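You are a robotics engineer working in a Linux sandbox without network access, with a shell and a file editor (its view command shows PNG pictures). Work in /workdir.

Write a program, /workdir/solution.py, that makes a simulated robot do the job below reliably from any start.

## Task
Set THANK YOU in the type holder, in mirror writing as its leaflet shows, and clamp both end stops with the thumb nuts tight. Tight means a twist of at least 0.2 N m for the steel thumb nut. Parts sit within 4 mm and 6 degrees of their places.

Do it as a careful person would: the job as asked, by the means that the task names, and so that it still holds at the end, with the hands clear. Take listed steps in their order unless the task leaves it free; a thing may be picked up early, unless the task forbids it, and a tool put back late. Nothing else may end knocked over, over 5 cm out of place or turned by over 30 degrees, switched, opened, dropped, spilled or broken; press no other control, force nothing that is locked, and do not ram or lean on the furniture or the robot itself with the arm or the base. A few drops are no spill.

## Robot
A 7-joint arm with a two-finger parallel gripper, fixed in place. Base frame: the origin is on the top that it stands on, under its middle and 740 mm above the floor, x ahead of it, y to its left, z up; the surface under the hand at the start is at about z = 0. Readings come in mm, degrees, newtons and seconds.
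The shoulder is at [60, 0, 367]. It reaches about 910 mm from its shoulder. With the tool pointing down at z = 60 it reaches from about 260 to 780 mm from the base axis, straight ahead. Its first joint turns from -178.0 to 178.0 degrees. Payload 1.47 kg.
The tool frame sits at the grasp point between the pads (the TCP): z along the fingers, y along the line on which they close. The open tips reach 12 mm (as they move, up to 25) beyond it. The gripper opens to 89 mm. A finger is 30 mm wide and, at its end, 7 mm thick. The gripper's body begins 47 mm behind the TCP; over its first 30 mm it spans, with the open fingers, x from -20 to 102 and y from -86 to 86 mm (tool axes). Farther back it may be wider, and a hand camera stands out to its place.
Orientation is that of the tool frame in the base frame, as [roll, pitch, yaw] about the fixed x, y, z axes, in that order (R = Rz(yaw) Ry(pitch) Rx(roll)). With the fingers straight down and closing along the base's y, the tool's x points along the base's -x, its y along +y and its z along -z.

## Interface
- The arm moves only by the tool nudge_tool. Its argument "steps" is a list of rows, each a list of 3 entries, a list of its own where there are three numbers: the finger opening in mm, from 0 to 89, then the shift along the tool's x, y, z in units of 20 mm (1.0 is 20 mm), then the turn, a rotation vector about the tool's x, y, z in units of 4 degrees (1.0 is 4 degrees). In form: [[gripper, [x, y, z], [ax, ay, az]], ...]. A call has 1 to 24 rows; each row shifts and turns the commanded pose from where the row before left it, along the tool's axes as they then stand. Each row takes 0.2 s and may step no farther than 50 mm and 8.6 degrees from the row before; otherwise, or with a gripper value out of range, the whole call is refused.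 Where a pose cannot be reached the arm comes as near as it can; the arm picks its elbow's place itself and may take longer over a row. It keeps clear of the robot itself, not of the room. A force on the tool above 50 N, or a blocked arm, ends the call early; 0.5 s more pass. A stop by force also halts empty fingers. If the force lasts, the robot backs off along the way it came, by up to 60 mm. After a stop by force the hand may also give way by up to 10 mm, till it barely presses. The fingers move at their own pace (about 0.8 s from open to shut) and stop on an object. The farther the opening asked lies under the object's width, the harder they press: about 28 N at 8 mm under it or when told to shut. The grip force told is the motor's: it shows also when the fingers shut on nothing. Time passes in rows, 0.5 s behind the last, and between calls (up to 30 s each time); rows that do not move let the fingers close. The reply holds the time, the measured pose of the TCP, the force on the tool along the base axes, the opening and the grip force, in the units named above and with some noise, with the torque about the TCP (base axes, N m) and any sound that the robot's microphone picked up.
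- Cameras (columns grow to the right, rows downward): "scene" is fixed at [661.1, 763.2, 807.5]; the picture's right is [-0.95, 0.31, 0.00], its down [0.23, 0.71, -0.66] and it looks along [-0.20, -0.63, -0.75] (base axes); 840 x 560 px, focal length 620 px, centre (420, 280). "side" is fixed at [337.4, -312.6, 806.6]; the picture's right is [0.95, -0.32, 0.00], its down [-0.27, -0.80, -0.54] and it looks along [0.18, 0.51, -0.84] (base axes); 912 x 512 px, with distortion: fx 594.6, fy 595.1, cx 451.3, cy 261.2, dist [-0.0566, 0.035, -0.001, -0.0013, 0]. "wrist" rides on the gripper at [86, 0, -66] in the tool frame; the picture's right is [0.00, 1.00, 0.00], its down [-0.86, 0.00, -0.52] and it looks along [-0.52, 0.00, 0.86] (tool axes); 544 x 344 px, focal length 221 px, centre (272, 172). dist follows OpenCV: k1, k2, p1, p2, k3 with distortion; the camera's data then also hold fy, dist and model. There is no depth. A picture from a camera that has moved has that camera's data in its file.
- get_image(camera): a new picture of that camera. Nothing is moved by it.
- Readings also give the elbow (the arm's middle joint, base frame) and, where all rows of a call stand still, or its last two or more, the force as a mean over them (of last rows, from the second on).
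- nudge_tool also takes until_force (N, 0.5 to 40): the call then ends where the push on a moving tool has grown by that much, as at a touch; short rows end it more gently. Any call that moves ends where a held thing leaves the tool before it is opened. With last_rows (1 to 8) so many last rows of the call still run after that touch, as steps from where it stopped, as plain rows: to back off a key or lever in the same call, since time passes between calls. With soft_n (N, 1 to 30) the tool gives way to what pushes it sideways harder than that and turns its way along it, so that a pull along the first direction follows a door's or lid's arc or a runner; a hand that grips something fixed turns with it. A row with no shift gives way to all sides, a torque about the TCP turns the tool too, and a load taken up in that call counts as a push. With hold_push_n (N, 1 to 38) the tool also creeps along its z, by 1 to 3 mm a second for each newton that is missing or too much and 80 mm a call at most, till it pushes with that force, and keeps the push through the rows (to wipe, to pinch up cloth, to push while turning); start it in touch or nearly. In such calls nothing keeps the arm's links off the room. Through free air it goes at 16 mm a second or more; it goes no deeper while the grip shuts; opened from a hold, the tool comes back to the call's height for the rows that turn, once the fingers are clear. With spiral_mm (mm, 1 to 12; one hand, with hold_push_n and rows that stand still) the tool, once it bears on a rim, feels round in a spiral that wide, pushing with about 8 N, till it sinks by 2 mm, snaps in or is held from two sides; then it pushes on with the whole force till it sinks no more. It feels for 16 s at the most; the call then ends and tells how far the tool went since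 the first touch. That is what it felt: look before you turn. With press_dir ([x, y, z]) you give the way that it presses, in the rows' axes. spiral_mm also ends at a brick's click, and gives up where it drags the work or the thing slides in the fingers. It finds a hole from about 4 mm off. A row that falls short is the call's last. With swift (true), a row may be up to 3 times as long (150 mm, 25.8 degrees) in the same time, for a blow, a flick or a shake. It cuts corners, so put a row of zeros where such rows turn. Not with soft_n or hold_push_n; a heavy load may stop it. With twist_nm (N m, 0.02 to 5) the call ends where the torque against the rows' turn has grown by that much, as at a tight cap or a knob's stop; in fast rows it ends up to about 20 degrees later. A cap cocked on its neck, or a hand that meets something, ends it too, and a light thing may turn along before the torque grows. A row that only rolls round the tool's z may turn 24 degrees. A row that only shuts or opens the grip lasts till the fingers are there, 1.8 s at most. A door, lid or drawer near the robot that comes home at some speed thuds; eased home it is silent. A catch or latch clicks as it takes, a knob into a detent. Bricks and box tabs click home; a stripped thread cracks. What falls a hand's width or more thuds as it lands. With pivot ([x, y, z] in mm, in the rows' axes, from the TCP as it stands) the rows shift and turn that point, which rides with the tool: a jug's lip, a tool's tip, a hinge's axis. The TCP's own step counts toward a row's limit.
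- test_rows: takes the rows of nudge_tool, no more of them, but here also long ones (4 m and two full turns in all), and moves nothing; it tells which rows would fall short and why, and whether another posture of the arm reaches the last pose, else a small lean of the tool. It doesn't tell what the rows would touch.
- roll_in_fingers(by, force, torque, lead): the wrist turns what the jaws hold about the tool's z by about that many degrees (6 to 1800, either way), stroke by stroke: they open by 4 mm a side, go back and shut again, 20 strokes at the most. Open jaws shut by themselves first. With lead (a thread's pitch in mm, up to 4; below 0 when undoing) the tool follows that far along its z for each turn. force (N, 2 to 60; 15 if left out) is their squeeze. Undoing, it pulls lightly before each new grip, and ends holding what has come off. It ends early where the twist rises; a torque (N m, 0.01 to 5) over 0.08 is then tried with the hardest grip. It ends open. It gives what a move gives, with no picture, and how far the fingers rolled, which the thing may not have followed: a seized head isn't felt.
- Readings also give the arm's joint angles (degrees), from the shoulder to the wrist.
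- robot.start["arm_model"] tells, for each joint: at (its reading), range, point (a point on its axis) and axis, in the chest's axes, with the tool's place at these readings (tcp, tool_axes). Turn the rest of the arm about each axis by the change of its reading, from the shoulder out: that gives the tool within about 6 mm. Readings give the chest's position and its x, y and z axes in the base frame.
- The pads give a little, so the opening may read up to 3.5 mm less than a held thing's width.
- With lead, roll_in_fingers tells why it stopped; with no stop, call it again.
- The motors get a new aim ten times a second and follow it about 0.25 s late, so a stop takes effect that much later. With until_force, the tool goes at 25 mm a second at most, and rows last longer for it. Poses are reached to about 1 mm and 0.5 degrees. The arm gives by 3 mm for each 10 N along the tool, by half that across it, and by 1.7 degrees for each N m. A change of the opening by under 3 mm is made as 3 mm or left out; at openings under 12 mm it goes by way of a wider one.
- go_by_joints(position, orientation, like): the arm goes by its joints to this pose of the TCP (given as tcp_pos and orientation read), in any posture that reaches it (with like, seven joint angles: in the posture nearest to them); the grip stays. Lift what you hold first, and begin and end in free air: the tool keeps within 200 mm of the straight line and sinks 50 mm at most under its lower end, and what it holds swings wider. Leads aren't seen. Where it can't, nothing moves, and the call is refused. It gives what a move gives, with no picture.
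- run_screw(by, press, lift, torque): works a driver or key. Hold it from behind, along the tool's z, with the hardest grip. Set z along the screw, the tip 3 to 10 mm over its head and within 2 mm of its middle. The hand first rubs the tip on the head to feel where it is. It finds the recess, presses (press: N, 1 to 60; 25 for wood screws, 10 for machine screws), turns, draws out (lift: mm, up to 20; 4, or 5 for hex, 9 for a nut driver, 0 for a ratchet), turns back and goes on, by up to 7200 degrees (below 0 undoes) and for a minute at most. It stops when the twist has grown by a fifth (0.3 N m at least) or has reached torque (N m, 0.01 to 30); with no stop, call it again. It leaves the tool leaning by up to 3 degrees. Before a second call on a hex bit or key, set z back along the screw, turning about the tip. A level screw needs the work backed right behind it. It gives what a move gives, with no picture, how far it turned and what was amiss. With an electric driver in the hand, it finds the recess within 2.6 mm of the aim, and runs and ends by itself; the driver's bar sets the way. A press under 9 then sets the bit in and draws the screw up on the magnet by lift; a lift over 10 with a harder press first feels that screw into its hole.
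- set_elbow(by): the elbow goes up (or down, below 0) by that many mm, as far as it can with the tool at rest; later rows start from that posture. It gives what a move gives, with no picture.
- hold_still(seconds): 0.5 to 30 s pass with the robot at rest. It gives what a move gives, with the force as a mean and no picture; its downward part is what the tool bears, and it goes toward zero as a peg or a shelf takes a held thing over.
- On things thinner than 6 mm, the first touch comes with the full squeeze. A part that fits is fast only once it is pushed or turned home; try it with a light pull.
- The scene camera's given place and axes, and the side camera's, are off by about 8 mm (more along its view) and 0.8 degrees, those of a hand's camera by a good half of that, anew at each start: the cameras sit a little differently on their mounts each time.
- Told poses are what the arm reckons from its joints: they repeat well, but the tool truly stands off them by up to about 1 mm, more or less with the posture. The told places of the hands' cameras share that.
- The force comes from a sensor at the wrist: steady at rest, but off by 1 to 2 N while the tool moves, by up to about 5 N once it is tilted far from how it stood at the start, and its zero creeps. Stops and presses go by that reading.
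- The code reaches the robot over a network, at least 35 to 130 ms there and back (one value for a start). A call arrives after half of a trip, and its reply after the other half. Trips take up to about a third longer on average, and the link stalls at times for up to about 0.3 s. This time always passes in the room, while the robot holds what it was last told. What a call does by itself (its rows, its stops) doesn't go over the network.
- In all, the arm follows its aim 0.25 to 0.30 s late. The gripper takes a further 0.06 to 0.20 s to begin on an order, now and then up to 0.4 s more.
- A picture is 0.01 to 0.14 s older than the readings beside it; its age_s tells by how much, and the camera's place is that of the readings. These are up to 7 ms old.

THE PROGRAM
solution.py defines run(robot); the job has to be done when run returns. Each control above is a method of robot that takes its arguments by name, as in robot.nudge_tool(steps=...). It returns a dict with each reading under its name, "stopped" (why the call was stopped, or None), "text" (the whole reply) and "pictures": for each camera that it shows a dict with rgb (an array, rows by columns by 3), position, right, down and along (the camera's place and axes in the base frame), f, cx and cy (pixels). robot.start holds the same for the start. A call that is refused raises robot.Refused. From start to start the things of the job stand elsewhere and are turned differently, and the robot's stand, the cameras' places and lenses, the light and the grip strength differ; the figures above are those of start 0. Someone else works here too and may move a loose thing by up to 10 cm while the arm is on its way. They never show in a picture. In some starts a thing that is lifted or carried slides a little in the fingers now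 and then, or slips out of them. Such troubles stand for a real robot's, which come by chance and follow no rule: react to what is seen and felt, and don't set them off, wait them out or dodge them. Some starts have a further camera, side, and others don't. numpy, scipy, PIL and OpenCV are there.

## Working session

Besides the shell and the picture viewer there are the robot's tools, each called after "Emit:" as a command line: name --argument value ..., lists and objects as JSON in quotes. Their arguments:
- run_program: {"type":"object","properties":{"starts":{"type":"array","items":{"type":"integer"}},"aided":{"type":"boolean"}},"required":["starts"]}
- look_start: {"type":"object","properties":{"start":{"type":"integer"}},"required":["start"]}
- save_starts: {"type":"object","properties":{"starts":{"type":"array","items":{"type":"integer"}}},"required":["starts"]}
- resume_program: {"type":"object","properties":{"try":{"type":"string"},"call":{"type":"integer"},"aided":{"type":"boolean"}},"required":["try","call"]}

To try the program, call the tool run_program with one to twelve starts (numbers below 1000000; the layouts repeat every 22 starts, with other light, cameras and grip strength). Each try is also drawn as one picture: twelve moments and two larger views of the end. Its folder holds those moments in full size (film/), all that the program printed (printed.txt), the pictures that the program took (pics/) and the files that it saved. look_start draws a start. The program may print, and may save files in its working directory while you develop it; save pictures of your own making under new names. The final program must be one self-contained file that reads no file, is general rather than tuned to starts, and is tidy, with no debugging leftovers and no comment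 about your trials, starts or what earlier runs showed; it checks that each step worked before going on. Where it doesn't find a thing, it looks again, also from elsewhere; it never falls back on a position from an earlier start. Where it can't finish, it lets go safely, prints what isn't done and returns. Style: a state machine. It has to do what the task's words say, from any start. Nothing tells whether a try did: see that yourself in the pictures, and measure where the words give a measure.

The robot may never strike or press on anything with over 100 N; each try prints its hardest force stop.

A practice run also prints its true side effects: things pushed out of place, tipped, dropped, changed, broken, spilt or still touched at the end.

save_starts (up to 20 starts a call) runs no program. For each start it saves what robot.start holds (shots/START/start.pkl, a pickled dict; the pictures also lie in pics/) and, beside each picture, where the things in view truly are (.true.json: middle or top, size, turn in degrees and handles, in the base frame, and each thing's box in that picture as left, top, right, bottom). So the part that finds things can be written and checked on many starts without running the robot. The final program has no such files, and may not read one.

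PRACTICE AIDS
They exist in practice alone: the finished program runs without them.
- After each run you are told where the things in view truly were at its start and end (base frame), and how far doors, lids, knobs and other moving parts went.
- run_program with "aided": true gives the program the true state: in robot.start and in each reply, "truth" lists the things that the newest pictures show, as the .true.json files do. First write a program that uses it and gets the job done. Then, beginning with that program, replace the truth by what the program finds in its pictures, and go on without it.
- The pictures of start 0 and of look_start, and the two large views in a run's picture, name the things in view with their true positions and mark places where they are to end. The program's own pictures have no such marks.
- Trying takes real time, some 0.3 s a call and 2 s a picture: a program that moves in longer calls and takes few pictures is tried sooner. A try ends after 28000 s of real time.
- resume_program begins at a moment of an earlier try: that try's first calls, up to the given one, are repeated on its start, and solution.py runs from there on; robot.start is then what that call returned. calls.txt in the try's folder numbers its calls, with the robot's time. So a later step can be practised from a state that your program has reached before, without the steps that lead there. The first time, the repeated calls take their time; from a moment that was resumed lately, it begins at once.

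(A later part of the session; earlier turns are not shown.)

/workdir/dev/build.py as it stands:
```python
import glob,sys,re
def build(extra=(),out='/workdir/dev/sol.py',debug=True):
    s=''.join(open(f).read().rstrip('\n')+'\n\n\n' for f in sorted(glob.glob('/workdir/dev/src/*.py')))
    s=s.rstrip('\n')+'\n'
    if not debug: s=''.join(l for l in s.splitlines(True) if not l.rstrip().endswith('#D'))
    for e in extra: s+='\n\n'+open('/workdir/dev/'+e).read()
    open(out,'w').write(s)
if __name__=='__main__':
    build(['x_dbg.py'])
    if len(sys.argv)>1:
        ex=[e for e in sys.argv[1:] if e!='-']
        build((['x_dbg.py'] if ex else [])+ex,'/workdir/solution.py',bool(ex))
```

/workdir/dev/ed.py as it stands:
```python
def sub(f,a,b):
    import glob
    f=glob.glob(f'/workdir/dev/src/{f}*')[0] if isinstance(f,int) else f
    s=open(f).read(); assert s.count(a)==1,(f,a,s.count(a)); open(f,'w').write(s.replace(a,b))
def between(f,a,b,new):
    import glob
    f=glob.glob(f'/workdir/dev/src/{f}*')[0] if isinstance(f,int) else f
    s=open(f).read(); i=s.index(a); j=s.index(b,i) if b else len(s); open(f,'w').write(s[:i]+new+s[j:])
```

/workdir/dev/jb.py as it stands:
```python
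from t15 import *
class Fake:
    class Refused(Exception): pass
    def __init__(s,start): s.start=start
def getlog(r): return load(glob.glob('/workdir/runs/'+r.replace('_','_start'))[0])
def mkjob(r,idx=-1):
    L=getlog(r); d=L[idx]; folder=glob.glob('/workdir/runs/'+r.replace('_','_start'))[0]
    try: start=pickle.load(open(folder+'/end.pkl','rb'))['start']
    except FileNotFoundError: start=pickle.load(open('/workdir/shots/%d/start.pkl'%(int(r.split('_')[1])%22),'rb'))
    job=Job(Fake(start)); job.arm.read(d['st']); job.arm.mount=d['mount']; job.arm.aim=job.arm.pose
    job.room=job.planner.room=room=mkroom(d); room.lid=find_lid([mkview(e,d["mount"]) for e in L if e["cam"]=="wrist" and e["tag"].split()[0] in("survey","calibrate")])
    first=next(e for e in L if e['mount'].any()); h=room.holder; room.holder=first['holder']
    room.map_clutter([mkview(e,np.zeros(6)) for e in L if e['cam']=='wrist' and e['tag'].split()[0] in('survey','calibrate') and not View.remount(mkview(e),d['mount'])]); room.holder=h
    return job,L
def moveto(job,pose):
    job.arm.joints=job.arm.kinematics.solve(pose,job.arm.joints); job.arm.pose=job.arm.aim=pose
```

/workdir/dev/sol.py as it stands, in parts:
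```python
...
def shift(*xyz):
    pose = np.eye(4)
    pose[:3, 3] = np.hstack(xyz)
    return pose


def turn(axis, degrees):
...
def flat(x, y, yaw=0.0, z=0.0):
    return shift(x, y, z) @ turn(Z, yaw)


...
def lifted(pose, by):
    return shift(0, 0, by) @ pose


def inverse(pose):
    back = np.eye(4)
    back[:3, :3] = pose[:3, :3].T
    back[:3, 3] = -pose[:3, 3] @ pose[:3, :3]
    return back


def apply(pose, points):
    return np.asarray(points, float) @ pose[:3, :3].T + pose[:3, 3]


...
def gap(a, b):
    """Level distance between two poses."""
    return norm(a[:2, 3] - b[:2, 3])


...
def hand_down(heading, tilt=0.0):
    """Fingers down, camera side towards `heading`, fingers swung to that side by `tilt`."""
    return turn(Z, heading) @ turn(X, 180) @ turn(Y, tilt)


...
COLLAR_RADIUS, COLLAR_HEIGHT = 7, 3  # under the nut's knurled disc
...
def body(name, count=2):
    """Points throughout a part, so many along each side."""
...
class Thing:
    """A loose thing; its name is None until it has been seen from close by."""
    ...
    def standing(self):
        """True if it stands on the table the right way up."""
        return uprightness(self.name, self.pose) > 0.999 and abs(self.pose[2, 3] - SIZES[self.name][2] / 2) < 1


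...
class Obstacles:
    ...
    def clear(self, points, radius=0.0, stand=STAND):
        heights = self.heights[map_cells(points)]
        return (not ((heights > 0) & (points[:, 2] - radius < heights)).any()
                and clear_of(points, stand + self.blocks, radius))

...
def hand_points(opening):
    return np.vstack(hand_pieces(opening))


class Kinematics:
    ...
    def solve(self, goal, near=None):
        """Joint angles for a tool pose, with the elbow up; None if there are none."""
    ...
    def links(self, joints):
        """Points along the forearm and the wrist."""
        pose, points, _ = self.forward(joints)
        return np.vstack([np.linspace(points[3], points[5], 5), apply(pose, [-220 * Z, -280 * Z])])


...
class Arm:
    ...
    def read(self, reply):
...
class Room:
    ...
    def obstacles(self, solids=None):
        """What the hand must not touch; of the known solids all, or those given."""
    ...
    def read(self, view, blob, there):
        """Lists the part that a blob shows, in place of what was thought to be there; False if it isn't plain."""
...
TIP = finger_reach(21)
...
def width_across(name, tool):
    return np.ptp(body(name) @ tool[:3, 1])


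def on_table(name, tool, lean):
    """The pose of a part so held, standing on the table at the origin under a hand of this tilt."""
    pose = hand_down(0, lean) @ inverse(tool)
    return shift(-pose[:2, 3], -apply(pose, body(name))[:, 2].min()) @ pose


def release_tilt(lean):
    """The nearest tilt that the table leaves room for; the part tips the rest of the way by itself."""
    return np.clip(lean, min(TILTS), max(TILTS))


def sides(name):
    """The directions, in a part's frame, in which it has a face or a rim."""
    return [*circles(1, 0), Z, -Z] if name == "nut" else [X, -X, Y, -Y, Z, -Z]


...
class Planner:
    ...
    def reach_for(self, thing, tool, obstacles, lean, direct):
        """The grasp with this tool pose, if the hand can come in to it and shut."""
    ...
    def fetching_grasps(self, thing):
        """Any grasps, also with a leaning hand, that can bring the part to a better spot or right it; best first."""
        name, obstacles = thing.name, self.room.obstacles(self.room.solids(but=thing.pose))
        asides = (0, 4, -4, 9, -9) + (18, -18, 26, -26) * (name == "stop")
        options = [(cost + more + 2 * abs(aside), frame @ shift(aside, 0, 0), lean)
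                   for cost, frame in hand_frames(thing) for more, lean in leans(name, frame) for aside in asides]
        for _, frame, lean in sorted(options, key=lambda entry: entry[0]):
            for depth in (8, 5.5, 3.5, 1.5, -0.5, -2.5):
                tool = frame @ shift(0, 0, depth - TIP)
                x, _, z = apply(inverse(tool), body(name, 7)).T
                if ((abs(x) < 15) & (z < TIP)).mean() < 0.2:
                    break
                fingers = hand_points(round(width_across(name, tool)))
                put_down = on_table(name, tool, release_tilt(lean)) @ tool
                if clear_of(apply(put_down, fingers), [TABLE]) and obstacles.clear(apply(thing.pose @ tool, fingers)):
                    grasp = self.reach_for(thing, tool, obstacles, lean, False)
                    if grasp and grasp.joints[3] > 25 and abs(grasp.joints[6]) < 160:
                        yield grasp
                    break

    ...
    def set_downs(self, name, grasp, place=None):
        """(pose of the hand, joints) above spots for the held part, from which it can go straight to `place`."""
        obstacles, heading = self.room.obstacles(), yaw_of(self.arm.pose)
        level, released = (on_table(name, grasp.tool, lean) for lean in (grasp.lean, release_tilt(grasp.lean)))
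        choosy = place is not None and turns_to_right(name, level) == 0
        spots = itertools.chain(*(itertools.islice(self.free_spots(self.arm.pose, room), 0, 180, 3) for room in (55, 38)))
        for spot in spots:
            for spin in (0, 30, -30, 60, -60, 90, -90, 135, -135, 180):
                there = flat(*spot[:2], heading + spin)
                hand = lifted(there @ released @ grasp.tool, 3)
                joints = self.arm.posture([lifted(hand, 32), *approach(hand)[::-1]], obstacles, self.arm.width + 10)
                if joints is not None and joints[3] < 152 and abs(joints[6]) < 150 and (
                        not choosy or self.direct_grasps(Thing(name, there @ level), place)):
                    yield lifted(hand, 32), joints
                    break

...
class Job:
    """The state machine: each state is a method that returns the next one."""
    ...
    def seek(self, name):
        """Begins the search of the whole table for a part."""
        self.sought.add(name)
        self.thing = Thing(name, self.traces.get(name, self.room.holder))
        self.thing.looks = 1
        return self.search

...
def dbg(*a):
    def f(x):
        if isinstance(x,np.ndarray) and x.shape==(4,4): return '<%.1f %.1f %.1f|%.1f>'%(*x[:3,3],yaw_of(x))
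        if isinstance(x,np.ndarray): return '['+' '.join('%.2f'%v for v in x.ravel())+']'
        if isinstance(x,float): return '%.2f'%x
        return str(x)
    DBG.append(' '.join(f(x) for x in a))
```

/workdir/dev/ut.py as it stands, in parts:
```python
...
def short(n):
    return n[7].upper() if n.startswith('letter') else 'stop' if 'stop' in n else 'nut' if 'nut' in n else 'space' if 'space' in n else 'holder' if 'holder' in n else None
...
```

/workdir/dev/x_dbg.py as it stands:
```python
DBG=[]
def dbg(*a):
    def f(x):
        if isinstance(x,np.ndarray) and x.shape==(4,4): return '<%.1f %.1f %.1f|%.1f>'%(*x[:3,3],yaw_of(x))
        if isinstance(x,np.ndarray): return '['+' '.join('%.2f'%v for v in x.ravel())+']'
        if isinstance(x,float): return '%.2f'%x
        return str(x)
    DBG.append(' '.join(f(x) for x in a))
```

```bash
cd /workdir/dev; cat src/20_parts.py; sed -n 545,660p ../runs/046_start82/dbg.txt | grep -v -E "stray|inspect|look at|things" | cut -c1-160; python3 - <<'E'
from jb import *
L=getlog('046_82')
for i,d in enumerate(L):
    if d['tag']=='approach nut' and d['built']==12:
        st=d['st']; t=[t for t in d['truth'] if short(t['name'])=='nut' and t['centre'][0]>250]
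        print(i,st['tcp_pos'],st['orientation'],st['gripper_width'],'grasp',d['grasp'][:3,3].round(1), d['grasp'][:3,2].round(2),[(x['centre'],x['tilt']) for x in t])
E
```

```text
# ---------------------------------------------------------------- the things of the job

# A part's frame lies in its middle: x along the channel, y towards the top of the letter, z up.
LETTER_WIDTHS = dict(T=16, H=16, A=18, N=16, K=18, Y=17, O=18, U=16, E=16, R=17, V=18)
TYPE_HEIGHT = 23
SIZES = {name: (width, 21, TYPE_HEIGHT) for name, width in LETTER_WIDTHS.items()}
SIZES.update(space=(14, 21, 19), stop=(52, 21, 15), nut=(26, 26, 13))
PARTS, BRASS = tuple(SIZES), (*LETTER_WIDTHS, "space")
EITHER_WAY_UP = ("space", "stop")
STOP_HOLE, HOLE_RADIUS, RELIEF = 12, 3.6, 1.5
COLLAR_RADIUS, COLLAR_HEIGHT = 7, 3  # under the nut's knurled disc

# Outlines of the raised letters as seen on the types, in tenths of a mm. E, R and V are not used.
GLYPHS = dict(
    T="-70,82 70,82 70,52 18,52 18,-82 -18,-82 -18,52 -70,52",
    H="-71,82 -34,82 -34,19 34,19 34,82 71,82 71,-82 34,-82 34,-13 -34,-13 -34,-82 -71,-82",
    A="-80,-82 -21,82 21,82 80,-82 43,-82 30,-42 -30,-42 -43,-82 | -21,-12 0,52 21,-12",
    N="-71,-82 -71,82 -36,82 -36,-42 28,82 71,82 71,-82 36,-82 36,40 -27,-82",
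    K="76,82 39,82 39,12 -30,82 -70,82 -5,12 -78,-82 -36,-82 22,-10 39,-24 39,-82 76,-82",
    Y="-76,82 -38,82 0,16 38,82 76,82 19,-14 19,-82 -19,-82 -19,-14",
    O="0,83 30,78 55,64 74,38 81,0 74,-38 55,-64 30,-78 0,-83 -30,-78 -55,-64 -74,-38 -81,0 -74,38 -55,64 -30,78"
      " | 0,54 24,48 39,30 45,0 39,-30 24,-48 0,-54 -24,-48 -39,-30 -45,0 -39,30 -24,48",
    U="-71,82 -35,82 -35,-26 -25,-46 0,-54 25,-46 35,-26 35,82 71,82 71,-28 61,-57 38,-76 0,-83 -38,-76 -61,-57"
      " -71,-28",
    E="-68,-82 -68,-52 31,-52 31,-14 -56,-14 -56,16 31,16 31,52 -63,52 -63,82 68,82 68,-82",
    R="75,82 -25,82 -54,70 -68,42 -66,15 -54,-2 -35,-13 -77,-82 -37,-82 0,-19 38,-19 38,-82 75,-82"
      " | 38,54 38,8 -14,9 -31,22 -31,40 -16,53",
    V="-79,82 -42,82 0,-49 42,82 79,82 18,-82 -18,-82")

# The holder's frame lies on the table under its middle, with x along the channel.
HOLDER_SIZE, HOLDER_BEVEL = (265, 68, 12), 0.45
CHANNEL_FLOOR, STUD_X = 20, 114.7
SIZES.update(lid=(200, 130, 25), lettering=(170, 36, 25))  # the stamped proof that lies beside the leaflet
SIZES.update(base=HOLDER_SIZE, floor=(150.6, 22, 8), wall=(150.6, 5.8, 15), rail=(265, 4, 4), stud=(6, 6, 25))
HOLDER_PIECES = [("base", shift(0, 0, 6)), ("floor", shift(0, 0, 16))] + [
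    (name, turn(Z, end) @ shift(middle)) for end in (0, 180)
    for name, middle in (("wall", (0, 13.9, 19.5)), ("rail", (0, 13, 14)), ("stud", (STUD_X, 0, 24.5)))]


def jobs():
    """(part, its place in the holder's frame), in the leaflet's order. The line runs right to left."""
    line = ["T", "H", "A", "N", "K", "space", "Y", "O", "U"]
    play = 0.2
    edge = (sum(SIZES[name][0] + play for name in line) - play) / 2
    for name in line:
        width, _, height = SIZES[name]
        yield name, shift(edge - width / 2, 0, CHANNEL_FLOOR + height / 2)
        edge -= width + play
    for end in (0, 180):
        yield "stop", turn(Z, end) @ shift(STUD_X - STOP_HOLE, 0, HOLDER_SIZE[2] + SIZES["stop"][2] / 2)
    for end in (0, 180):
        yield "nut", turn(Z, end) @ shift(STUD_X, 0, HOLDER_SIZE[2] + SIZES["stop"][2] + SIZES["nut"][2] / 2)


@functools.lru_cache(maxsize=None)
def body(name, count=2):
    """Points throughout a part, so many along each side."""
    points = grid(*[np.linspace(-side / 2, side / 2, count) for side in SIZES[name]])
    if name == "nut":
        rim = [apply(turn(Z, angle), points[:count] * (1, 0, 1)) for angle in range(0, 360, 30)]
        points = np.vstack([points * (0.6, 0.6, 1), *rim])
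    return points


def uprightness(name, pose):
    return abs(pose[2, 2]) if name in EITHER_WAY_UP else pose[2, 2]


def turns_to_right(name, pose):
    """How many quarter turns it takes to stand a part upright."""
    return round(np.degrees(np.arccos(np.clip(uprightness(name, pose), -1, 1))) / 90)


class Thing:
    """A loose thing; its name is None until it has been seen from close by."""

    def __init__(self, name, pose):
        self.name, self.pose = name, pose
        self.looks = 0

    def standing(self):
        """True if it stands on the table the right way up."""
        return uprightness(self.name, self.pose) > 0.999 and abs(self.pose[2, 3] - SIZES[self.name][2] / 2) < 1


choose nut <284.6 487.4 85.7|109.8>
approach nut <284.6 487.4 85.7|109.8>
  pic 136 call 585
  measured 0.46 <1.4 0.4 0.0|-0.0> False 42.00 65.00
take nut <248.3 508.6 77.6|160.7>
! 12 the fingers shut on nothing in place of the nut
search nut <246.1 510.1 78.2|160.1>
  pic 137 call 592
  pic 138 call 594
examine nut <277.6 499.5 200.0|130.0>
  pic 139 call 596
  pic 140 call 598
  pic 141 call 600
! examined nut <283.6 501.8 6.5|-61.6> [-0.00 0.00 -1.00] 0.45 3
choose nut <293.8 499.2 90.5|160.3>
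approach nut <293.8 499.2 90.5|160.3>
  pic 142 call 603
  measured 0.34 <0.7 0.3 0.0|-0.0> False 41.11 65.00
take nut <315.3 492.3 77.4|-16.7>
! 12 the nut lies awkwardly
set_down nut <294.1 497.3 76.7|-16.4>
  stopped nudge_tool stopped in row 20: the force on the tool changed by as much as [278.4, 506.9, 29.8] [1.8, -1.3, 0.2]
  put <300.3 500.5 13.8|-96.5> [0.69 -0.70 -0.18]
examine nut <238.6 517.4 58.9|-16.6>
  pic 143 call 616
  pic 144 call 618
  pic 145 call 620
! examined nut <301.6 500.3 13.0|0.0> [-1.00 0.00 0.00] 0.63 3
choose nut <291.1 492.8 91.9|38.6>
approach nut <291.1 492.8 91.9|38.6>
  pic 146 call 626
  measured 0.88 <0.0 -0.5 0.2|-0.0> False 42.00 -45.00
! 12 the nut is no longer where it was seen
search nut <249.3 517.5 68.1|-18.0>
  pic 147 call 628
  pic 148 call 630
examine nut <302.1 500.4 200.2|2.0>
  pic 149 call 632
  pic 150 call 634
  pic 151 call 636
! examined nut <301.4 500.0 13.0|0.0> [-1.00 0.00 0.00] 0.69 3
choose nut <296.0 488.5 96.7|82.1>
approach nut <296.0 488.5 96.7|82.1>
  pic 152 call 639
  measured 0.82 <0.0 -4.6 0.0|0.0> False 42.00 -45.00
! 12 the nut is no longer where it was seen
search nut <246.5 502.4 67.8|-1.6>
  pic 153 call 641
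  pic 154 call 643
examine nut <301.6 500.1 200.1|43.3>
  pic 155 call 645
  pic 156 call 647
  pic 157 call 649
! examined nut <298.4 501.2 13.0|0.0> [-1.00 -0.00 0.00] 0.65 3
choose nut <307.6 494.2 91.1|148.3>
approach nut <307.6 494.2 91.1|148.3>
  pic 158 call 652
  measured 0.57 <0.0 -0.2 -0.4|0.0> False 42.00 75.00
take nut <321.6 494.3 85.5|-16.7>
! 12 the nut lies awkwardly
set_down nut <308.4 498.2 82.2|-16.1>
  stopped nudge_tool stopped in row 20: the force on the tool changed by as much as [281.9, 505.5, 26.9] [2.3, -0.9, 0.1]
  put <300.2 500.3 8.8|-16.0> [-0.34 0.00 0.94]
examine nut <242.5 515.8 55.8|-16.1>
  pic 159 call 668
  pic 160 call 670
  pic 161 call 672
! examined nut <297.5 500.7 6.5|177.4> [0.00 -0.00 1.00] 0.28 3
choose nut <305.4 490.0 87.4|114.0>
approach nut <305.4 490.0 87.4|114.0>
  pic 162 call 676
  measured 0.32 <-0.0 -0.1 0.0|-0.0> True 42.00 0
take nut <297.3 500.6 78.0|87.4>
  pic 163 call 680
  gripped 0.00 0.50 [0.29 -0.07 0.00]
carry nut <297.4 500.3 73.7|87.5>
  pic 164 call 683
  slide 0 0.78
  holder <-0.0 0.2 0.0|0.2>
insert_nut nut <168.7 341.3 86.1|103.3>
  stopped nudge_tool stopped in row 10: the force on the tool changed by as much as [168.4, 341.6, 61.2] [-0.7, -0.4, 1.3]
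  down [0.30 -0.77 6.30] [-0.70 -0.40 1.30]
run_down nut <168.4 341.6 61.2|103.3>
  stopped nudge_tool stopped in row 2: the torque grew by the amount asked; the com [168.6, 341.9, 57.1] [-2.5, 0.5, 0.5]
  strokes 11
tighten nut <168.6 341.9 57.1|143.8>
  proof 0.40 0 37.00 0.42
  proof 0.40 0 37.00 0.40
  proof 0.33 0 39.60 0.34
  proof 0.33 0 39.60 0.33
  stopped nudge_tool stopped in row 9: the torque grew by the amount asked; the com [169.6, 341.8, 57.0] [0.5, -0.4, 0.8]
  proof 0.29 1 22.00 0.28
  stopped nudge_tool stopped in row 10: the torque grew by the amount asked; the co [169.3, 341.7, 56.7] [-1.1, -1.2, 0.5]
  proof 0.29 2 25.70 0.28
  stopped nudge_tool stopped in row 9: the force on the tool changed by as much as  [169.4, 342.3, 65.3] [0.0, 0.4, 0.9]
91 [365.1, 598.0, 78.2] [-179.9, -0.1, 149.9] 41.7 grasp [ 0.   0.  22.1] [ 0.  0. -1.] [([365.0, 598.0, 7.0], 0)]
100 [284.0, 538.0, 77.5] [-180.0, 24.9, 89.9] 42.0 grasp [  0.  -11.9 -25.4] [0.   0.42 0.91] [([283.0, 505.0, 7.0], 180)]
106 [316.8, 497.3, 77.0] [179.9, 25.0, -10.0] 42.3 grasp [ -0.  -11.9 -25.4] [0.   0.42 0.91] [([283.0, 503.0, 7.0], 180)]
112 [289.7, 536.6, 77.5] [-179.9, 25.1, 74.9] 42.0 grasp [  3.1 -11.5 -25.4] [-0.11  0.41  0.91] [([281.0, 505.0, 7.0], 180)]
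118 [290.0, 534.7, 77.2] [180.0, 24.6, 74.9] 40.9 grasp [  3.1 -11.5 -25.4] [-0.11  0.41  0.91] []
124 [315.5, 498.5, 77.8] [179.9, 24.9, -4.1] 40.9 grasp [  5.9 -10.3 -25.4] [-0.21  0.37  0.91] []
130 [296.5, 530.1, 77.2] [-179.8, 24.8, 60.2] 42.0 grasp [  5.9 -10.3 -25.4] [-0.21  0.37  0.91] [([279.0, 501.0, 7.0], 180)]
136 [248.3, 508.6, 77.6] [179.9, 24.9, 160.7] 42.0 grasp [ 11.9  -0.  -25.4] [-0.42  0.    0.91] []
142 [315.3, 492.3, 77.4] [179.9, 24.8, -16.7] 42.0 grasp [  8.4  -8.4 -25.4] [-0.3   0.3   0.91] []
146 [249.3, 517.5, 68.1] [179.9, -45.0, -18.0] 42.0 grasp [-19.9   0.   19.9] [ 0.71 -0.   -0.71] [([298.0, 501.0, 13.0], 90)]
152 [246.5, 502.4, 67.8] [179.7, -44.9, -1.6] 42.0 grasp [-19.9   0.   19.9] [ 0.71 -0.   -0.71] [([298.0, 501.0, 13.0], 90)]
158 [321.6, 494.3, 85.5] [179.9, 15.0, -16.7] 42.0 grasp [-24.2   0.   10.6] [ 0.97 -0.   -0.26] [([298.0, 501.0, 13.0], 90)]
162 [297.3, 500.6, 78.0] [179.9, 0.0, 87.4] 42.3 grasp [ 0.   0.  22.1] [-0.  0. -1.] [([297.0, 500.0, 7.0], 0)]
```

```bash
cd /workdir/dev; python3 - <<'E'
from ed import *
sub(70,'''def sides(name):''','''def drop_height(name, tool, lean):
    """How far a part so held is still off the table when the fingers come down to it."""
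    hand = on_table(name, tool, release_tilt(lean)) @ tool
    return max(0, 1.5 - apply(hand, hand_points(round(width_across(name, tool))))[:, 2].min())


def held_well(name, tool):
    """True if the pads cover enough of a part; of a round one they must cover the middle."""
    points = 0.3 * body(name, 7) + COLLAR_HEIGHT / 2 * Z if name == "nut" else body(name, 7)
    x, _, z = apply(inverse(tool), points).T
    return ((abs(x) < 15) & (z < TIP)).mean() >= 0.2


def sides(name):''')
between(70,'''                x, _, z = apply(inverse(tool), body(name, 7)).T''','''                    grasp = self.reach_for(thing, tool, obstacles, lean, False)''','''                if not held_well(name, tool):
                    break
                fingers = apply(thing.pose @ tool, hand_points(round(width_across(name, tool))))
                if drop_height(name, tool, lean) <= 7 * (name == "nut") and obstacles.clear(fingers):
''')
sub(70,'''hand = lifted(there @ released @ grasp.tool, 3)''','''hand = lifted(there @ released @ grasp.tool, 3 + drop_height(name, grasp.tool, grasp.lean))''')
E
python3 build.py; cat > t52.py <<'E'
from jb import *
job,L=mkjob('046_82',100)
for label,pose in (('upside',flat(284,505)@shift(0,0,6.5)@turn(X,180)),('rim',flat(284,505,20)@shift(0,0,13)@turn(Y,90)),('up',flat(284,505)@shift(0,0,6.5))):
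    th=Thing('nut',pose); job.room.things=[th]; seen=[]
    for g in itertools.islice(job.planner.fetching_grasps(th),90):
        h=pose@g.tool; c=inverse(g.tool)[:3,3]
        key=(round(np.degrees(np.arccos(-h[2,2]))),round(g.lean),round(c[0]),round(TIP-c[2],1),round(drop_height('nut',g.tool,g.lean),1),round(width_across('nut',g.tool)))
        if key not in seen: seen.append(key)
    print(label,'(tilt,lean,aside,depth,drop,width)',seen)
E
python3 t52.py
```

```text
upside (tilt,lean,aside,depth,drop,width) [(55, -35, -9, np.float64(-0.5), np.float64(2.3), 25), (55, -35, -9, np.float64(-0.5), np.float64(1.8), 26), (15, 75, 4, np.float64(1.5), np.float64(3.9), 25), (15, 75, 4, np.float64(1.5), np.float64(3.4), 26), (35, -55, -9, np.float64(1.5), np.float64(1.9), 26), (35, -55, -9, np.float64(1.5), np.float64(2.4), 25), (0, 0, 0, np.float64(3.5), 0, 26), (0, 0, 0, np.float64(3.5), 0, 25), (0, 0, -4, np.float64(3.5), 0, 26), (0, 0, 4, np.float64(3.5), 0, 26), (0, 0, -4, np.float64(3.5), 0, 25), (0, 0, 4, np.float64(3.5), 0, 25)]
rim (tilt,lean,aside,depth,drop,width) [(35, 55, 0, np.float64(-0.5), np.float64(6.9), 26), (35, 55, -4, np.float64(-0.5), np.float64(3.6), 26), (25, 65, 0, np.float64(1.5), np.float64(5.9), 26), (25, 65, -4, np.float64(3.5), np.float64(3.8), 26), (25, 65, -9, np.float64(1.5), 0, 26), (15, 75, 0, np.float64(5.5), np.float64(6.3), 26), (29, 65, 0, np.float64(-0.5), np.float64(4.9), 25), (15, 75, -4, np.float64(5.5), np.float64(3.0), 26), (15, 75, 4, np.float64(-0.5), np.float64(6.1), 26), (35, -55, 0, np.float64(3.5), np.float64(2.3), 26), (15, 75, -9, np.float64(5.5), 0, 26), (35, -55, -4, np.float64(5.5), np.float64(6.2), 26), (35, -55, 4, np.float64(-0.5), 0, 26), (21, 75, 0, np.float64(1.5), np.float64(4.2), 25), (35, -55, -9, np.float64(1.5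), np.float64(5.8), 26), (21, 75, -4, np.float64(1.5), np.float64(0.9), 25), (21, 75, 4, np.float64(-0.5), np.float64(6.3), 25), (21, 75, -9, np.float64(-0.5), 0, 25), (0, 0, 0, np.float64(8.0), 0, 26), (0, 0, 0, np.float64(8.0), 0, 13), (0, 15, 0, np.float64(8.0), np.float64(0.5), 13), (0, -15, 0, np.float64(8.0), np.float64(0.5), 13), (0, 0, -4, np.float64(8.0), 0, 26), (0, 0, 4, np.float64(8.0), 0, 26), (0, 0, -4, np.float64(8.0), 0, 13), (0, 0, 4, np.float64(8.0), 0, 13), (0, 30, 0, np.float64(8.0), np.float64(2.9), 13), (0, -30, 0, np.float64(8.0), np.float64(2.9), 13), (0, 15, -4, np.float64(8.0), 0, 13), (0, 15, 4, np.float64(8.0), np.float64(1.5), 13), (0, -15, -4, np.float64(8.0), np.float64(1.5), 13), (0, -15, 4, np.float64(8.0), 0, 13), (0, 45, 0, np.float64(8.0), np.float64(5.2), 13), (15, 0, 0, np.float64(5.5), 0, 13), (0, 30, -4, np.float64(8.0), np.float64(0.9), 13), (0, 30, 4, np.float64(8.0), np.float64(4.9), 13), (0, -30, -4, np.float64(8.0), np.float64(4.9), 13), (0, -30, 4, np.float64(8.0), np.float64(0.9), 13), (0, 0, -9, np.float64(8.0), 0, 26), (0, 0, 9, np.float64(8.0), 0, 26), (0, 0, -9, np.float64(8.0), 0, 13), (0, 0, 9, np.float64(8.0), 0, 13), (15, 15, 0, np.float64(8.0), 0, 26), (15, -15, 0, np.float64(8.0), 0, 26), (15, 15, 0, np.float64(5.5), 0, 13), (15, -15, 0, np.float64(5.5), 0, 13), (0, 45, -4, np.float64(8.0), np.float64(2.3), 13), (0, 45, 4, np.float64(5.5), np.float64(6.2), 13), (0, 15, -9, np.float64(8.0), 0, 13)]
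up (tilt,lean,aside,depth,drop,width) [(0, 0, 0, np.float64(3.5), 0, 26), (0, 0, 0, np.float64(3.5), 0, 25), (0, 0, -4, np.float64(3.5), 0, 26), (0, 0, 4, np.float64(3.5), 0, 26), (0, 0, -4, np.float64(3.5), 0, 25), (0, 0, 4, np.float64(3.5), 0, 25), (0, 0, -9, np.float64(3.5), 0, 26), (0, 0, 9, np.float64(3.5), 0, 26), (0, 0, -9, np.float64(3.5), 0, 25), (0, 0, 9, np.float64(3.5), 0, 25)]
```

```bash
cd /workdir/dev; cat > x_flip.py <<'E'
SIGN=[-1,0]
_up=uprightness
def uprightness(name,pose): return _up(name,pose)*(SIGN[0] if name=='nut' else 1)
def choose(self):
    nuts=[t for t in self.room.things if t.name=='nut']
    if len(nuts)<2 and self.thing: return self.seek('nut')
    self.thing=min(nuts,key=lambda t:gap(t.pose,self.thing.pose if self.thing else shift(350,200,0)))
    if self.thing.standing():
        dbg('! ARRIVED',SIGN[0],self.setbacks); SIGN[0]*=-1; SIGN[1]+=1; self.setbacks=0; self.misses=0
        if SIGN[1]>=6: return None
    return self.approach
Job.choose=choose
_sd=Planner.set_downs
Planner.set_downs=lambda self,name,grasp,place=None: _sd(self,name,grasp,place if SIGN[0]>0 else None)
E
python3 build.py x_tap.py x_flip.py
```

```text
(no output)
```

Emit:
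run_program --starts '[82,83]' --aided true

```text
start 82: the program ran to its end; ended at 896 s after 490 calls; force stops 0; side effects: none; picture: runs/047_start82/film.png
truly, at the start (base frame, mm): type holder middle [142.0, 453.0, 19.0], turned -77.0 degrees; letter t type middle [121.0, 632.0, 12.0], turned -17.0 degrees; letter h type middle [247.0, 358.0, 12.0], turned -75.0 degrees; letter a type middle [418.0, 472.0, 12.0], turned -178.0 degrees; letter n type middle [179.0, 201.0, 12.0], turned 135.0 degrees; letter k type middle [272.0, 712.0, 12.0], turned 74.0 degrees; brass space middle [471.0, 91.0, 10.0], turned 44.0 degrees; letter y type middle [382.0, 699.0, 12.0], turned -31.0 degrees; letter o type middle [329.0, 250.0, 12.0], turned -117.0 degrees; letter u type middle [377.0, 475.0, 12.0], turned 118.0 degrees; black end stop middle [330.0, 399.0, 8.0], turned 158.0 degrees; black end stop middle [399.0, 247.0, 8.0], turned 11.0 degrees; steel thumb nut middle [365.0, 598.0, 7.0], turned 175.0 degrees; steel thumb nut middle [315.0, 148.0, 7.0], turned -30.0 degrees; type leaflet middle [559.0, 362.0, 133.0], turned -90.0 degrees; letter e type middle [270.0, 615.0, 12.0], turned -87.0 degrees
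truly, at the end (base frame, mm): type holder middle [142.0, 453.0, 19.0], turned -77.0 degrees; letter t type middle [121.0, 632.0, 12.0], turned -17.0 degrees; letter h type middle [247.0, 358.0, 12.0], turned -75.0 degrees; letter a type middle [418.0, 472.0, 12.0], turned -178.0 degrees; letter n type middle [179.0, 201.0, 12.0], turned 135.0 degrees; letter k type middle [272.0, 712.0, 12.0], turned 74.0 degrees; brass space middle [471.0, 91.0, 10.0], turned 44.0 degrees; letter y type middle [382.0, 699.0, 12.0], turned -31.0 degrees; letter o type middle [329.0, 250.0, 12.0], turned -117.0 degrees; letter u type middle [377.0, 475.0, 12.0], turned 118.0 degrees; black end stop middle [330.0, 399.0, 8.0], turned 158.0 degrees; black end stop middle [399.0, 247.0, 8.0], turned 11.0 degrees; steel thumb nut middle [365.0, 598.0, 7.0], turned 175.0 degrees; steel thumb nut middle [300.0, 476.0, 7.0], turned 151.0 degrees; letter e type middle [270.0, 615.0, 12.0], turned -87.0 degrees; type leaflet middle [559.0, 362.0, 133.0], turned -90.0 degrees
0 fingers shut on nothing in place; 0 nut is no longer where it was se; 0 fingers shut on nothing in place; 0 fingers shut on nothing in place; ARRIVED -1 6; ARRIVED 1 2; ARRIVED -1 4; 0 fingers shut on nothing in place; 0 nut has moved; ARRIVED 1 6; ARRIVED -1 2; ARRIVED 1 2

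start 83: the program ran to its end; ended at 806 s after 460 calls; force stops 0; side effects: none; picture: runs/047_start83/film.png
truly, at the start (base frame, mm): type holder middle [266.0, 376.0, 19.0], turned 85.0 degrees; letter t type middle [138.0, 455.0, 12.0], turned -139.0 degrees; letter h type middle [387.0, 94.0, 12.0], turned 46.0 degrees; letter a type middle [305.0, 690.0, 12.0], turned 165.0 degrees; letter n type middle [256.0, 2.0, 12.0], turned -146.0 degrees; letter k type middle [81.0, 418.0, 12.0], turned 24.0 degrees; brass space middle [281.0, 180.0, 10.0], turned -35.0 degrees; letter y type middle [135.0, 586.0, 12.0], turned 68.0 degrees; letter o type middle [239.0, 208.0, 12.0], turned 165.0 degrees; letter u type middle [252.0, 778.0, 12.0], turned 14.0 degrees; black end stop middle [263.0, 578.0, 8.0], turned -13.0 degrees; black end stop middle [313.0, 130.0, 8.0], turned -171.0 degrees; steel thumb nut middle [360.0, 546.0, 7.0], turned 78.0 degrees; steel thumb nut middle [233.0, 144.0, 7.0], turned 133.0 degrees; letter e type middle [220.0, 665.0, 12.0], turned -87.0 degrees; letter v type middle [150.0, 140.0, 12.0], turned -90.0 degrees
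truly, at the end (base frame, mm): type holder middle [266.0, 376.0, 19.0], turned 85.0 degrees; letter t type middle [138.0, 455.0, 12.0], turned -139.0 degrees; letter h type middle [387.0, 94.0, 12.0], turned 46.0 degrees; letter a type middle [305.0, 690.0, 12.0], turned 165.0 degrees; letter n type middle [256.0, 2.0, 12.0], turned -146.0 degrees; letter k type middle [81.0, 418.0, 12.0], turned 24.0 degrees; brass space middle [281.0, 180.0, 10.0], turned -35.0 degrees; letter y type middle [135.0, 586.0, 12.0], turned 68.0 degrees; letter o type middle [239.0, 208.0, 12.0], turned 165.0 degrees; letter u type middle [252.0, 778.0, 12.0], turned 14.0 degrees; black end stop middle [263.0, 578.0, 8.0], turned -13.0 degrees; black end stop middle [313.0, 130.0, 8.0], turned -171.0 degrees; steel thumb nut middle [360.0, 546.0, 7.0], turned 78.0 degrees; steel thumb nut middle [175.0, 524.0, 7.0], turned -20.0 degrees; letter e type middle [220.0, 665.0, 12.0], turned -87.0 degrees; type leaflet middle [520.0, 419.0, 133.0], turned -88.0 degrees
moved; ARRIVED -1 5; 0 nut slipped out of fingers; 0 nut has moved; ARRIVED 1 5; SHORT set_down nut ["row 1 (row 1: the; SHORT set_down nut ["row 2 (row 2: the; ARRIVED -1 2; ARRIVED 1 2; 0 fingers shut on nothing in place; 0 nut has moved; ARRIVED -1 4; 0 nut has moved; 0 nut has moved; ARRIVED 1 6
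```

```bash
cd /workdir; for s in 82 83; do grep -E "^!|measured|  put|END" runs/047_start$s/dbg.txt | cut -c1-130; done
```

```text
  measured 0.43 <-0.7 1.4 0.0|0.0> False 42.00 55.00
! 0 the fingers shut on nothing in place of the nut
! examined nut <316.4 132.2 6.5|174.6> [-0.00 -0.00 1.00] 0.32 3
  measured 0.94 <-0.9 -0.1 0.0|0.0> False 42.00 55.00
! 0 the nut is no longer where it was seen
! examined nut <267.0 197.3 6.5|0.0> [0.00 0.00 1.00] 0.20 3
  measured 0.43 <-0.3 0.8 0.0|0.0> False 41.11 55.00
! 0 the fingers shut on nothing in place of the nut
! examined nut <269.2 180.6 6.5|-163.9> [-0.00 0.00 1.00] 0.18 3
  measured 0.29 <0.1 1.3 0.0|0.0> False 41.11 55.00
! 0 the nut lies awkwardly
  put <299.8 475.2 14.8|-119.3> [-0.26 0.97 -0.00]
! examined nut <301.2 477.6 13.0|0.0> [-1.00 -0.00 0.00] 0.60 3
  measured 0.64 <0.0 -0.1 -1.5|0.0> False 42.00 55.00
! 0 the fingers shut on nothing in place of the nut
! examined nut <266.4 507.6 13.0|0.0> [-1.00 0.00 -0.00] 0.58 3
  measured 0.57 <0.0 -0.1 -0.7|-0.0> False 42.00 65.00
! 0 the nut lies awkwardly
  put <275.1 525.2 12.8|80.6> [-0.17 -0.00 -0.98]
! examined nut <274.7 524.8 6.5|0.0> [0.00 0.00 -1.00] 0.47 3
! ARRIVED -1 6
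  measured 0.28 <-0.8 0.2 0.0|0.0> False 42.00 -35.00
! 0 the nut lies awkwardly
  put <274.8 500.5 13.9|-59.6> [-0.50 0.87 -0.00]
! examined nut <273.0 503.5 13.0|0.0> [-1.00 0.00 0.00] 0.58 3
  measured 0.61 <0.0 -0.7 1.5|-0.0> False 42.00 65.00
! 0 the nut lies awkwardly
  put <275.3 500.6 13.0|-15.6> [-0.17 -0.00 0.98]
! examined nut <273.4 500.5 6.5|0.0> [0.00 0.00 1.00] 0.24 3
! ARRIVED 1 2
  measured 0.46 <-0.1 0.6 0.0|0.0> False 41.11 55.00
! 0 the nut lies awkwardly
  put <275.4 525.7 13.8|44.9> [-0.26 0.97 -0.00]
! examined nut <277.4 522.5 13.0|0.0> [-1.00 0.00 0.00] 0.63 3
  measured 0.62 <0.0 -0.1 -1.4|-0.0> False 42.00 55.00
! 0 the nut lies awkwardly
  put <300.1 501.0 12.0|-43.2> [0.00 0.00 -1.00]
! examined nut <299.8 501.7 6.5|-41.1> [0.00 -0.00 1.00] 0.35 3
  measured 0.46 <-0.0 0.1 0.0|-0.0> False 42.00 55.00
! 0 the nut lies awkwardly
  put <300.6 525.1 14.1|-10.8> [-0.87 0.50 -0.00]
! examined nut <303.8 522.8 13.0|0.0> [-1.00 0.00 0.00] 0.60 3
  measured 0.59 <0.0 -0.6 -0.9|0.0> False 42.00 65.00
! 0 the nut lies awkwardly
  put <300.0 526.2 13.5|79.8> [-0.18 -0.00 -0.98]
! examined nut <298.5 524.0 6.5|164.4> [-0.00 0.00 -1.00] 0.40 3
! ARRIVED -1 4
  measured 0.29 <0.2 -0.4 0.0|-0.0> False 42.00 -35.00
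! 0 the nut lies awkwardly
  put <300.1 499.8 14.0|-135.5> [-0.86 -0.50 0.00]
! examined nut <299.5 495.0 13.0|0.0> [-1.00 0.00 0.00] 0.63 3
  measured 0.69 <0.0 -0.2 1.1|-0.0> False 42.00 55.00
! 0 the nut lies awkwardly
  put <298.9 500.5 11.9|134.6> [-0.00 -0.00 1.00]
! examined nut <298.6 501.2 6.5|0.0> [0.00 0.00 -1.00] 0.42 3
  measured 0.30 <-0.4 0.2 0.0|0.0> False 42.00 -35.00
! 0 the fingers shut on nothing in place of the nut
! examined nut <304.1 512.7 6.5|0.0> [0.00 0.00 -1.00] 0.44 3
  measured 0.31 <-0.3 -0.2 0.0|0.0> False 42.00 -35.00
! 0 the nut lies awkwardly
  put <299.2 501.3 13.2|29.8> [-0.50 0.87 0.00]
! examined nut <297.4 501.1 13.0|-69.0> [1.00 0.00 0.00] 0.72 3
  measured 0.65 <0.0 2.3 3.1|0.0> False 42.00 55.00
! 0 the nut has moved
  measured 0.62 <0.0 0.2 0.8|0.0> False 42.00 55.00
! 0 the nut lies awkwardly
  put <300.0 475.0 11.6|153.4> [-0.00 0.00 1.00]
! examined nut <300.1 475.7 6.5|-5.7> [-0.00 0.00 1.00] 0.32 3
! ARRIVED 1 6
  measured 0.48 <0.1 -0.0 0.0|0.0> False 42.00 55.00
! 0 the nut lies awkwardly
  put <300.0 499.5 14.5|-35.8> [0.00 1.00 -0.00]
! examined nut <304.3 496.0 13.0|15.2> [1.00 0.00 0.00] 0.65 3
  measured 0.58 <0.0 2.2 -0.9|0.0> False 42.00 65.00
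! 0 the nut lies awkwardly
  put <300.2 499.9 13.5|-127.5> [0.17 0.00 -0.99]
! examined nut <300.2 499.0 6.5|0.0> [0.00 0.00 -1.00] 0.42 3
! ARRIVED -1 2
  measured 0.30 <0.2 0.2 0.0|0.0> False 42.00 -35.00
! 0 the nut lies awkwardly
  put <300.5 475.2 14.0|0.2> [-0.50 0.87 0.00]
! examined nut <297.7 475.6 13.0|-147.3> [1.00 0.00 0.00] 0.63 3
  measured 0.70 <0.0 0.3 2.6|0.0> False 42.00 55.00
! 0 the nut lies awkwardly
  put <300.3 475.5 12.4|150.7> [0.00 -0.00 1.00]
! examined nut <300.7 476.3 6.5|0.0> [0.00 0.00 1.00] 0.25 3
! ARRIVED 1 2
END clock 895.90 calls 490 pics 112 cpu 225.24
  measured 0.48 <-0.7 2.5 0.0|0.0> False 42.00 55.00
! 0 the nut lies awkwardly
  put <174.6 525.1 14.9|0.2> [0.00 1.00 -0.00]
! examined nut <174.9 523.4 13.0|0.0> [-1.00 0.00 0.00] 0.67 3
  measured 0.63 <0.0 0.6 -3.9|0.0> False 42.00 55.00
! 0 the nut has moved
  measured 0.65 <0.0 0.2 0.2|0.0> False 42.00 55.00
! 0 the nut lies awkwardly
  put <175.9 525.0 12.4|-25.9> [-0.00 -0.00 -1.00]
! examined nut <176.9 525.8 6.5|-94.8> [-0.00 -0.00 1.00] 0.36 3
  measured 0.42 <0.5 1.3 0.0|-0.0> False 42.00 55.00
! 0 the nut lies awkwardly
  put <175.8 525.0 15.3|-94.7> [-0.00 1.00 0.00]
! examined nut <177.9 529.7 13.0|97.1> [1.00 0.00 0.00] 0.68 3
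  measured 0.59 <0.0 0.6 -2.7|0.0> False 42.00 55.00
! 0 the nut lies awkwardly
  put <175.0 525.7 12.2|-180.0> [-0.00 -0.00 -1.00]
! examined nut <174.7 526.3 6.5|0.0> [0.00 0.00 -1.00] 0.46 3
! ARRIVED -1 5
  measured 0.26 <0.1 0.9 0.0|0.0> False 42.00 -35.00
! 0 the nut lies awkwardly
! 0 the nut slipped out of the fingers
! examined nut <261.1 553.8 6.5|0.0> [0.00 0.00 -1.00] 0.42 3
  measured 0.25 <-0.2 -0.3 0.0|0.0> False 42.00 -35.00
! 0 the nut lies awkwardly
  put <175.2 524.9 13.6|-59.9> [-0.50 0.86 -0.00]
! examined nut <175.8 526.8 13.0|0.0> [-1.00 0.00 0.00] 0.62 3
  measured 0.67 <0.0 -0.1 3.2|-0.0> False 42.00 55.00
! 0 the nut has moved
  measured 0.68 <0.0 0.0 -0.2|-0.0> False 42.00 55.00
! 0 the nut lies awkwardly
  put <175.9 525.2 12.1|-177.4> [-0.00 -0.00 1.00]
! examined nut <174.1 524.9 6.5|0.0> [0.00 0.00 1.00] 0.40 3
! ARRIVED 1 5
  measured 0.51 <-0.5 1.6 0.0|0.0> False 41.11 55.00
! 0 the nut lies awkwardly
  put <175.1 525.4 15.9|-14.9> [-0.26 0.97 -0.00]
! SHORT set_down nut ["row 1 (row 1: the arm would meet the robot's body; short by 10.0 mm and 0.0 degrees)"]
! examined nut <176.1 524.9 13.0|87.4> [1.00 -0.00 -0.00] 0.62 3
  measured 0.71 <0.0 1.0 -2.0|-0.0> False 42.00 65.00
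! 0 the nut lies awkwardly
  put <175.2 524.8 13.1|-105.5> [0.17 -0.00 -0.99]
! SHORT set_down nut ["row 2 (row 2: the arm would meet the robot's body; short by 17.0 mm and 0.0 degrees)"]
! examined nut <173.9 523.2 6.5|-38.2> [0.00 -0.00 -1.00] 0.44 3
! ARRIVED -1 2
  measured 0.29 <0.7 -0.1 0.0|-0.0> False 42.00 -35.00
! 0 the nut lies awkwardly
  put <176.2 525.7 13.5|-68.4> [-0.50 0.87 0.00]
! examined nut <173.3 533.1 13.0|0.0> [-1.00 0.00 0.00] 0.62 3
  measured 0.68 <0.0 0.0 2.9|-0.0> False 42.00 55.00
! 0 the nut lies awkwardly
  put <175.7 525.2 12.1|173.5> [0.00 -0.00 1.00]
! examined nut <172.1 523.3 6.5|0.0> [0.00 0.00 1.00] 0.43 3
! ARRIVED 1 2
  measured 0.49 <-0.4 1.8 0.0|0.0> False 41.11 55.00
! 0 the fingers shut on nothing in place of the nut
! examined nut <175.0 506.8 6.5|0.0> [0.00 0.00 1.00] 0.40 3
  measured 0.51 <-0.1 2.0 0.0|0.0> False 42.00 55.00
! 0 the nut lies awkwardly
  put <175.2 526.6 15.0|0.5> [-0.00 1.00 0.00]
! examined nut <181.6 525.4 13.0|0.0> [-1.00 -0.00 0.00] 0.58 3
  measured 0.70 <0.0 -2.9 -3.5|0.0> False 42.00 65.00
! 0 the nut has moved
  measured 0.66 <0.0 -0.0 0.0|0.0> False 42.00 65.00
! 0 the nut lies awkwardly
  put <175.1 524.8 12.5|89.4> [-0.17 -0.00 -0.99]
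! examined nut <175.8 523.6 6.5|-175.0> [0.00 -0.00 -1.00] 0.44 3
! ARRIVED -1 4
  measured 0.23 <1.0 0.3 0.0|0.0> False 42.00 -35.00
! 0 the nut lies awkwardly
  put <174.1 525.4 13.2|44.1> [-1.00 0.00 0.00]
! examined nut <177.6 525.6 13.0|0.0> [-1.00 0.00 0.00] 0.64 3
  measured 0.67 <0.0 0.1 3.0|0.0> False 42.00 55.00
! 0 the nut has moved
  measured 0.65 <0.0 0.4 -0.9|0.0> False 42.00 55.00
! 0 the nut lies awkwardly
  put <175.3 525.2 11.9|-174.0> [0.00 0.00 1.00]
! examined nut <177.6 529.8 6.5|-36.7> [-0.00 0.00 -1.00] 0.46 3
  measured 0.27 <0.8 0.9 0.0|0.0> False 42.00 -35.00
! 0 the nut lies awkwardly
  put <174.7 525.0 13.7|-66.9> [-0.50 0.87 0.00]
! examined nut <176.2 525.0 13.0|0.0> [-1.00 0.00 0.00] 0.65 3
  measured 0.68 <0.0 -0.5 4.2|-0.0> False 42.00 55.00
! 0 the nut has moved
  measured 0.65 <0.0 -0.1 0.6|-0.0> False 42.00 55.00
! 0 the nut lies awkwardly
  put <174.2 525.6 11.9|174.6> [-0.00 -0.00 1.00]
! examined nut <174.3 525.5 6.5|-69.7> [-0.00 -0.00 1.00] 0.37 3
! ARRIVED 1 6
END clock 805.80 calls 460 pics 98 cpu 193.85
```

```bash
cd /workdir; grep -B6 -A4 "SHORT" runs/047_start83/dbg.txt | cut -c1-150; cd dev; python3 - <<'E'
from jb import *
import re
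job,L=mkjob('047_83',20)
lines=open('/workdir/runs/047_start83/dbg.txt').read().split('\n')
for i,l in enumerate(lines):
    if l.startswith('examine') and any('SHORT' in x for x in lines[i-2:i]):
        x,y,z,yaw=map(float,re.findall(r'-?[\d.]+',l.split('<')[1]))
        for tilt in (55,):
            p=shift(x,y,z)@hand_down(yaw,tilt); j=job.arm.kinematics.solve(p); print(p[:3,3],p[:3,2].round(2),None if j is None else j.round(), None if j is None else job.arm.kinematics.links(j).round())
E
```

```text
  measured 0.51 <-0.5 1.6 0.0|0.0> False 41.11 55.00
take nut <162.9 565.2 72.4|105.2>
! 0 the nut lies awkwardly
set_down nut <169.0 539.0 76.6|104.9>
  stopped nudge_tool stopped in row 20: the force on the tool changed by as much as [168.5, 500.7, 28.8] [0.0, -0.1, 0.5]
  put <175.1 525.4 15.9|-14.9> [-0.26 0.97 -0.00]
! SHORT set_down nut ["row 1 (row 1: the arm would meet the robot's body; short by 10.0 mm and 0.0 degrees)"]
examine nut <167.1 495.0 32.4|75.3>
  pic 50 call 228
  pic 51 call 230
  pic 52 call 232
--
  measured 0.71 <0.0 1.0 -2.0|-0.0> False 42.00 65.00
take nut <183.7 554.9 80.0|76.2>
! 0 the nut lies awkwardly
set_down nut <177.9 536.8 80.0|74.7>
  stopped nudge_tool stopped in row 20: the force on the tool changed by as much as [169.8, 505.3, 27.2] [0.0, -0.1, 0.4]
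  put <175.2 524.8 13.1|-105.5> [0.17 -0.00 -0.99]
! SHORT set_down nut ["row 2 (row 2: the arm would meet the robot's body; short by 17.0 mm and 0.0 degrees)"]
examine nut <166.2 493.1 35.7|74.5>
  pic 54 call 252
  pic 55 call 254
  pic 56 call 256
[167.1 495.   32.4] [ 0.21  0.79 -0.57] [ 87.  62.  -7. 135.   3. -71.   9.] [[ 79. 282. 461.]
 [ 89. 275. 374.]
 [ 98. 268. 287.]
 [107. 262. 200.]
 [117. 255. 113.]
 [121. 321. 159.]
 [109. 273. 193.]]
[166.2 493.1  35.7] [ 0.22  0.79 -0.57] [ 91.  61. -10. 136.   5. -71.  12.] [[ 65. 282. 463.]
 [ 78. 275. 376.]
 [ 91. 267. 290.]
 [104. 260. 203.]
 [116. 253. 116.]
 [118. 319. 162.]
 [105. 272. 196.]]
```

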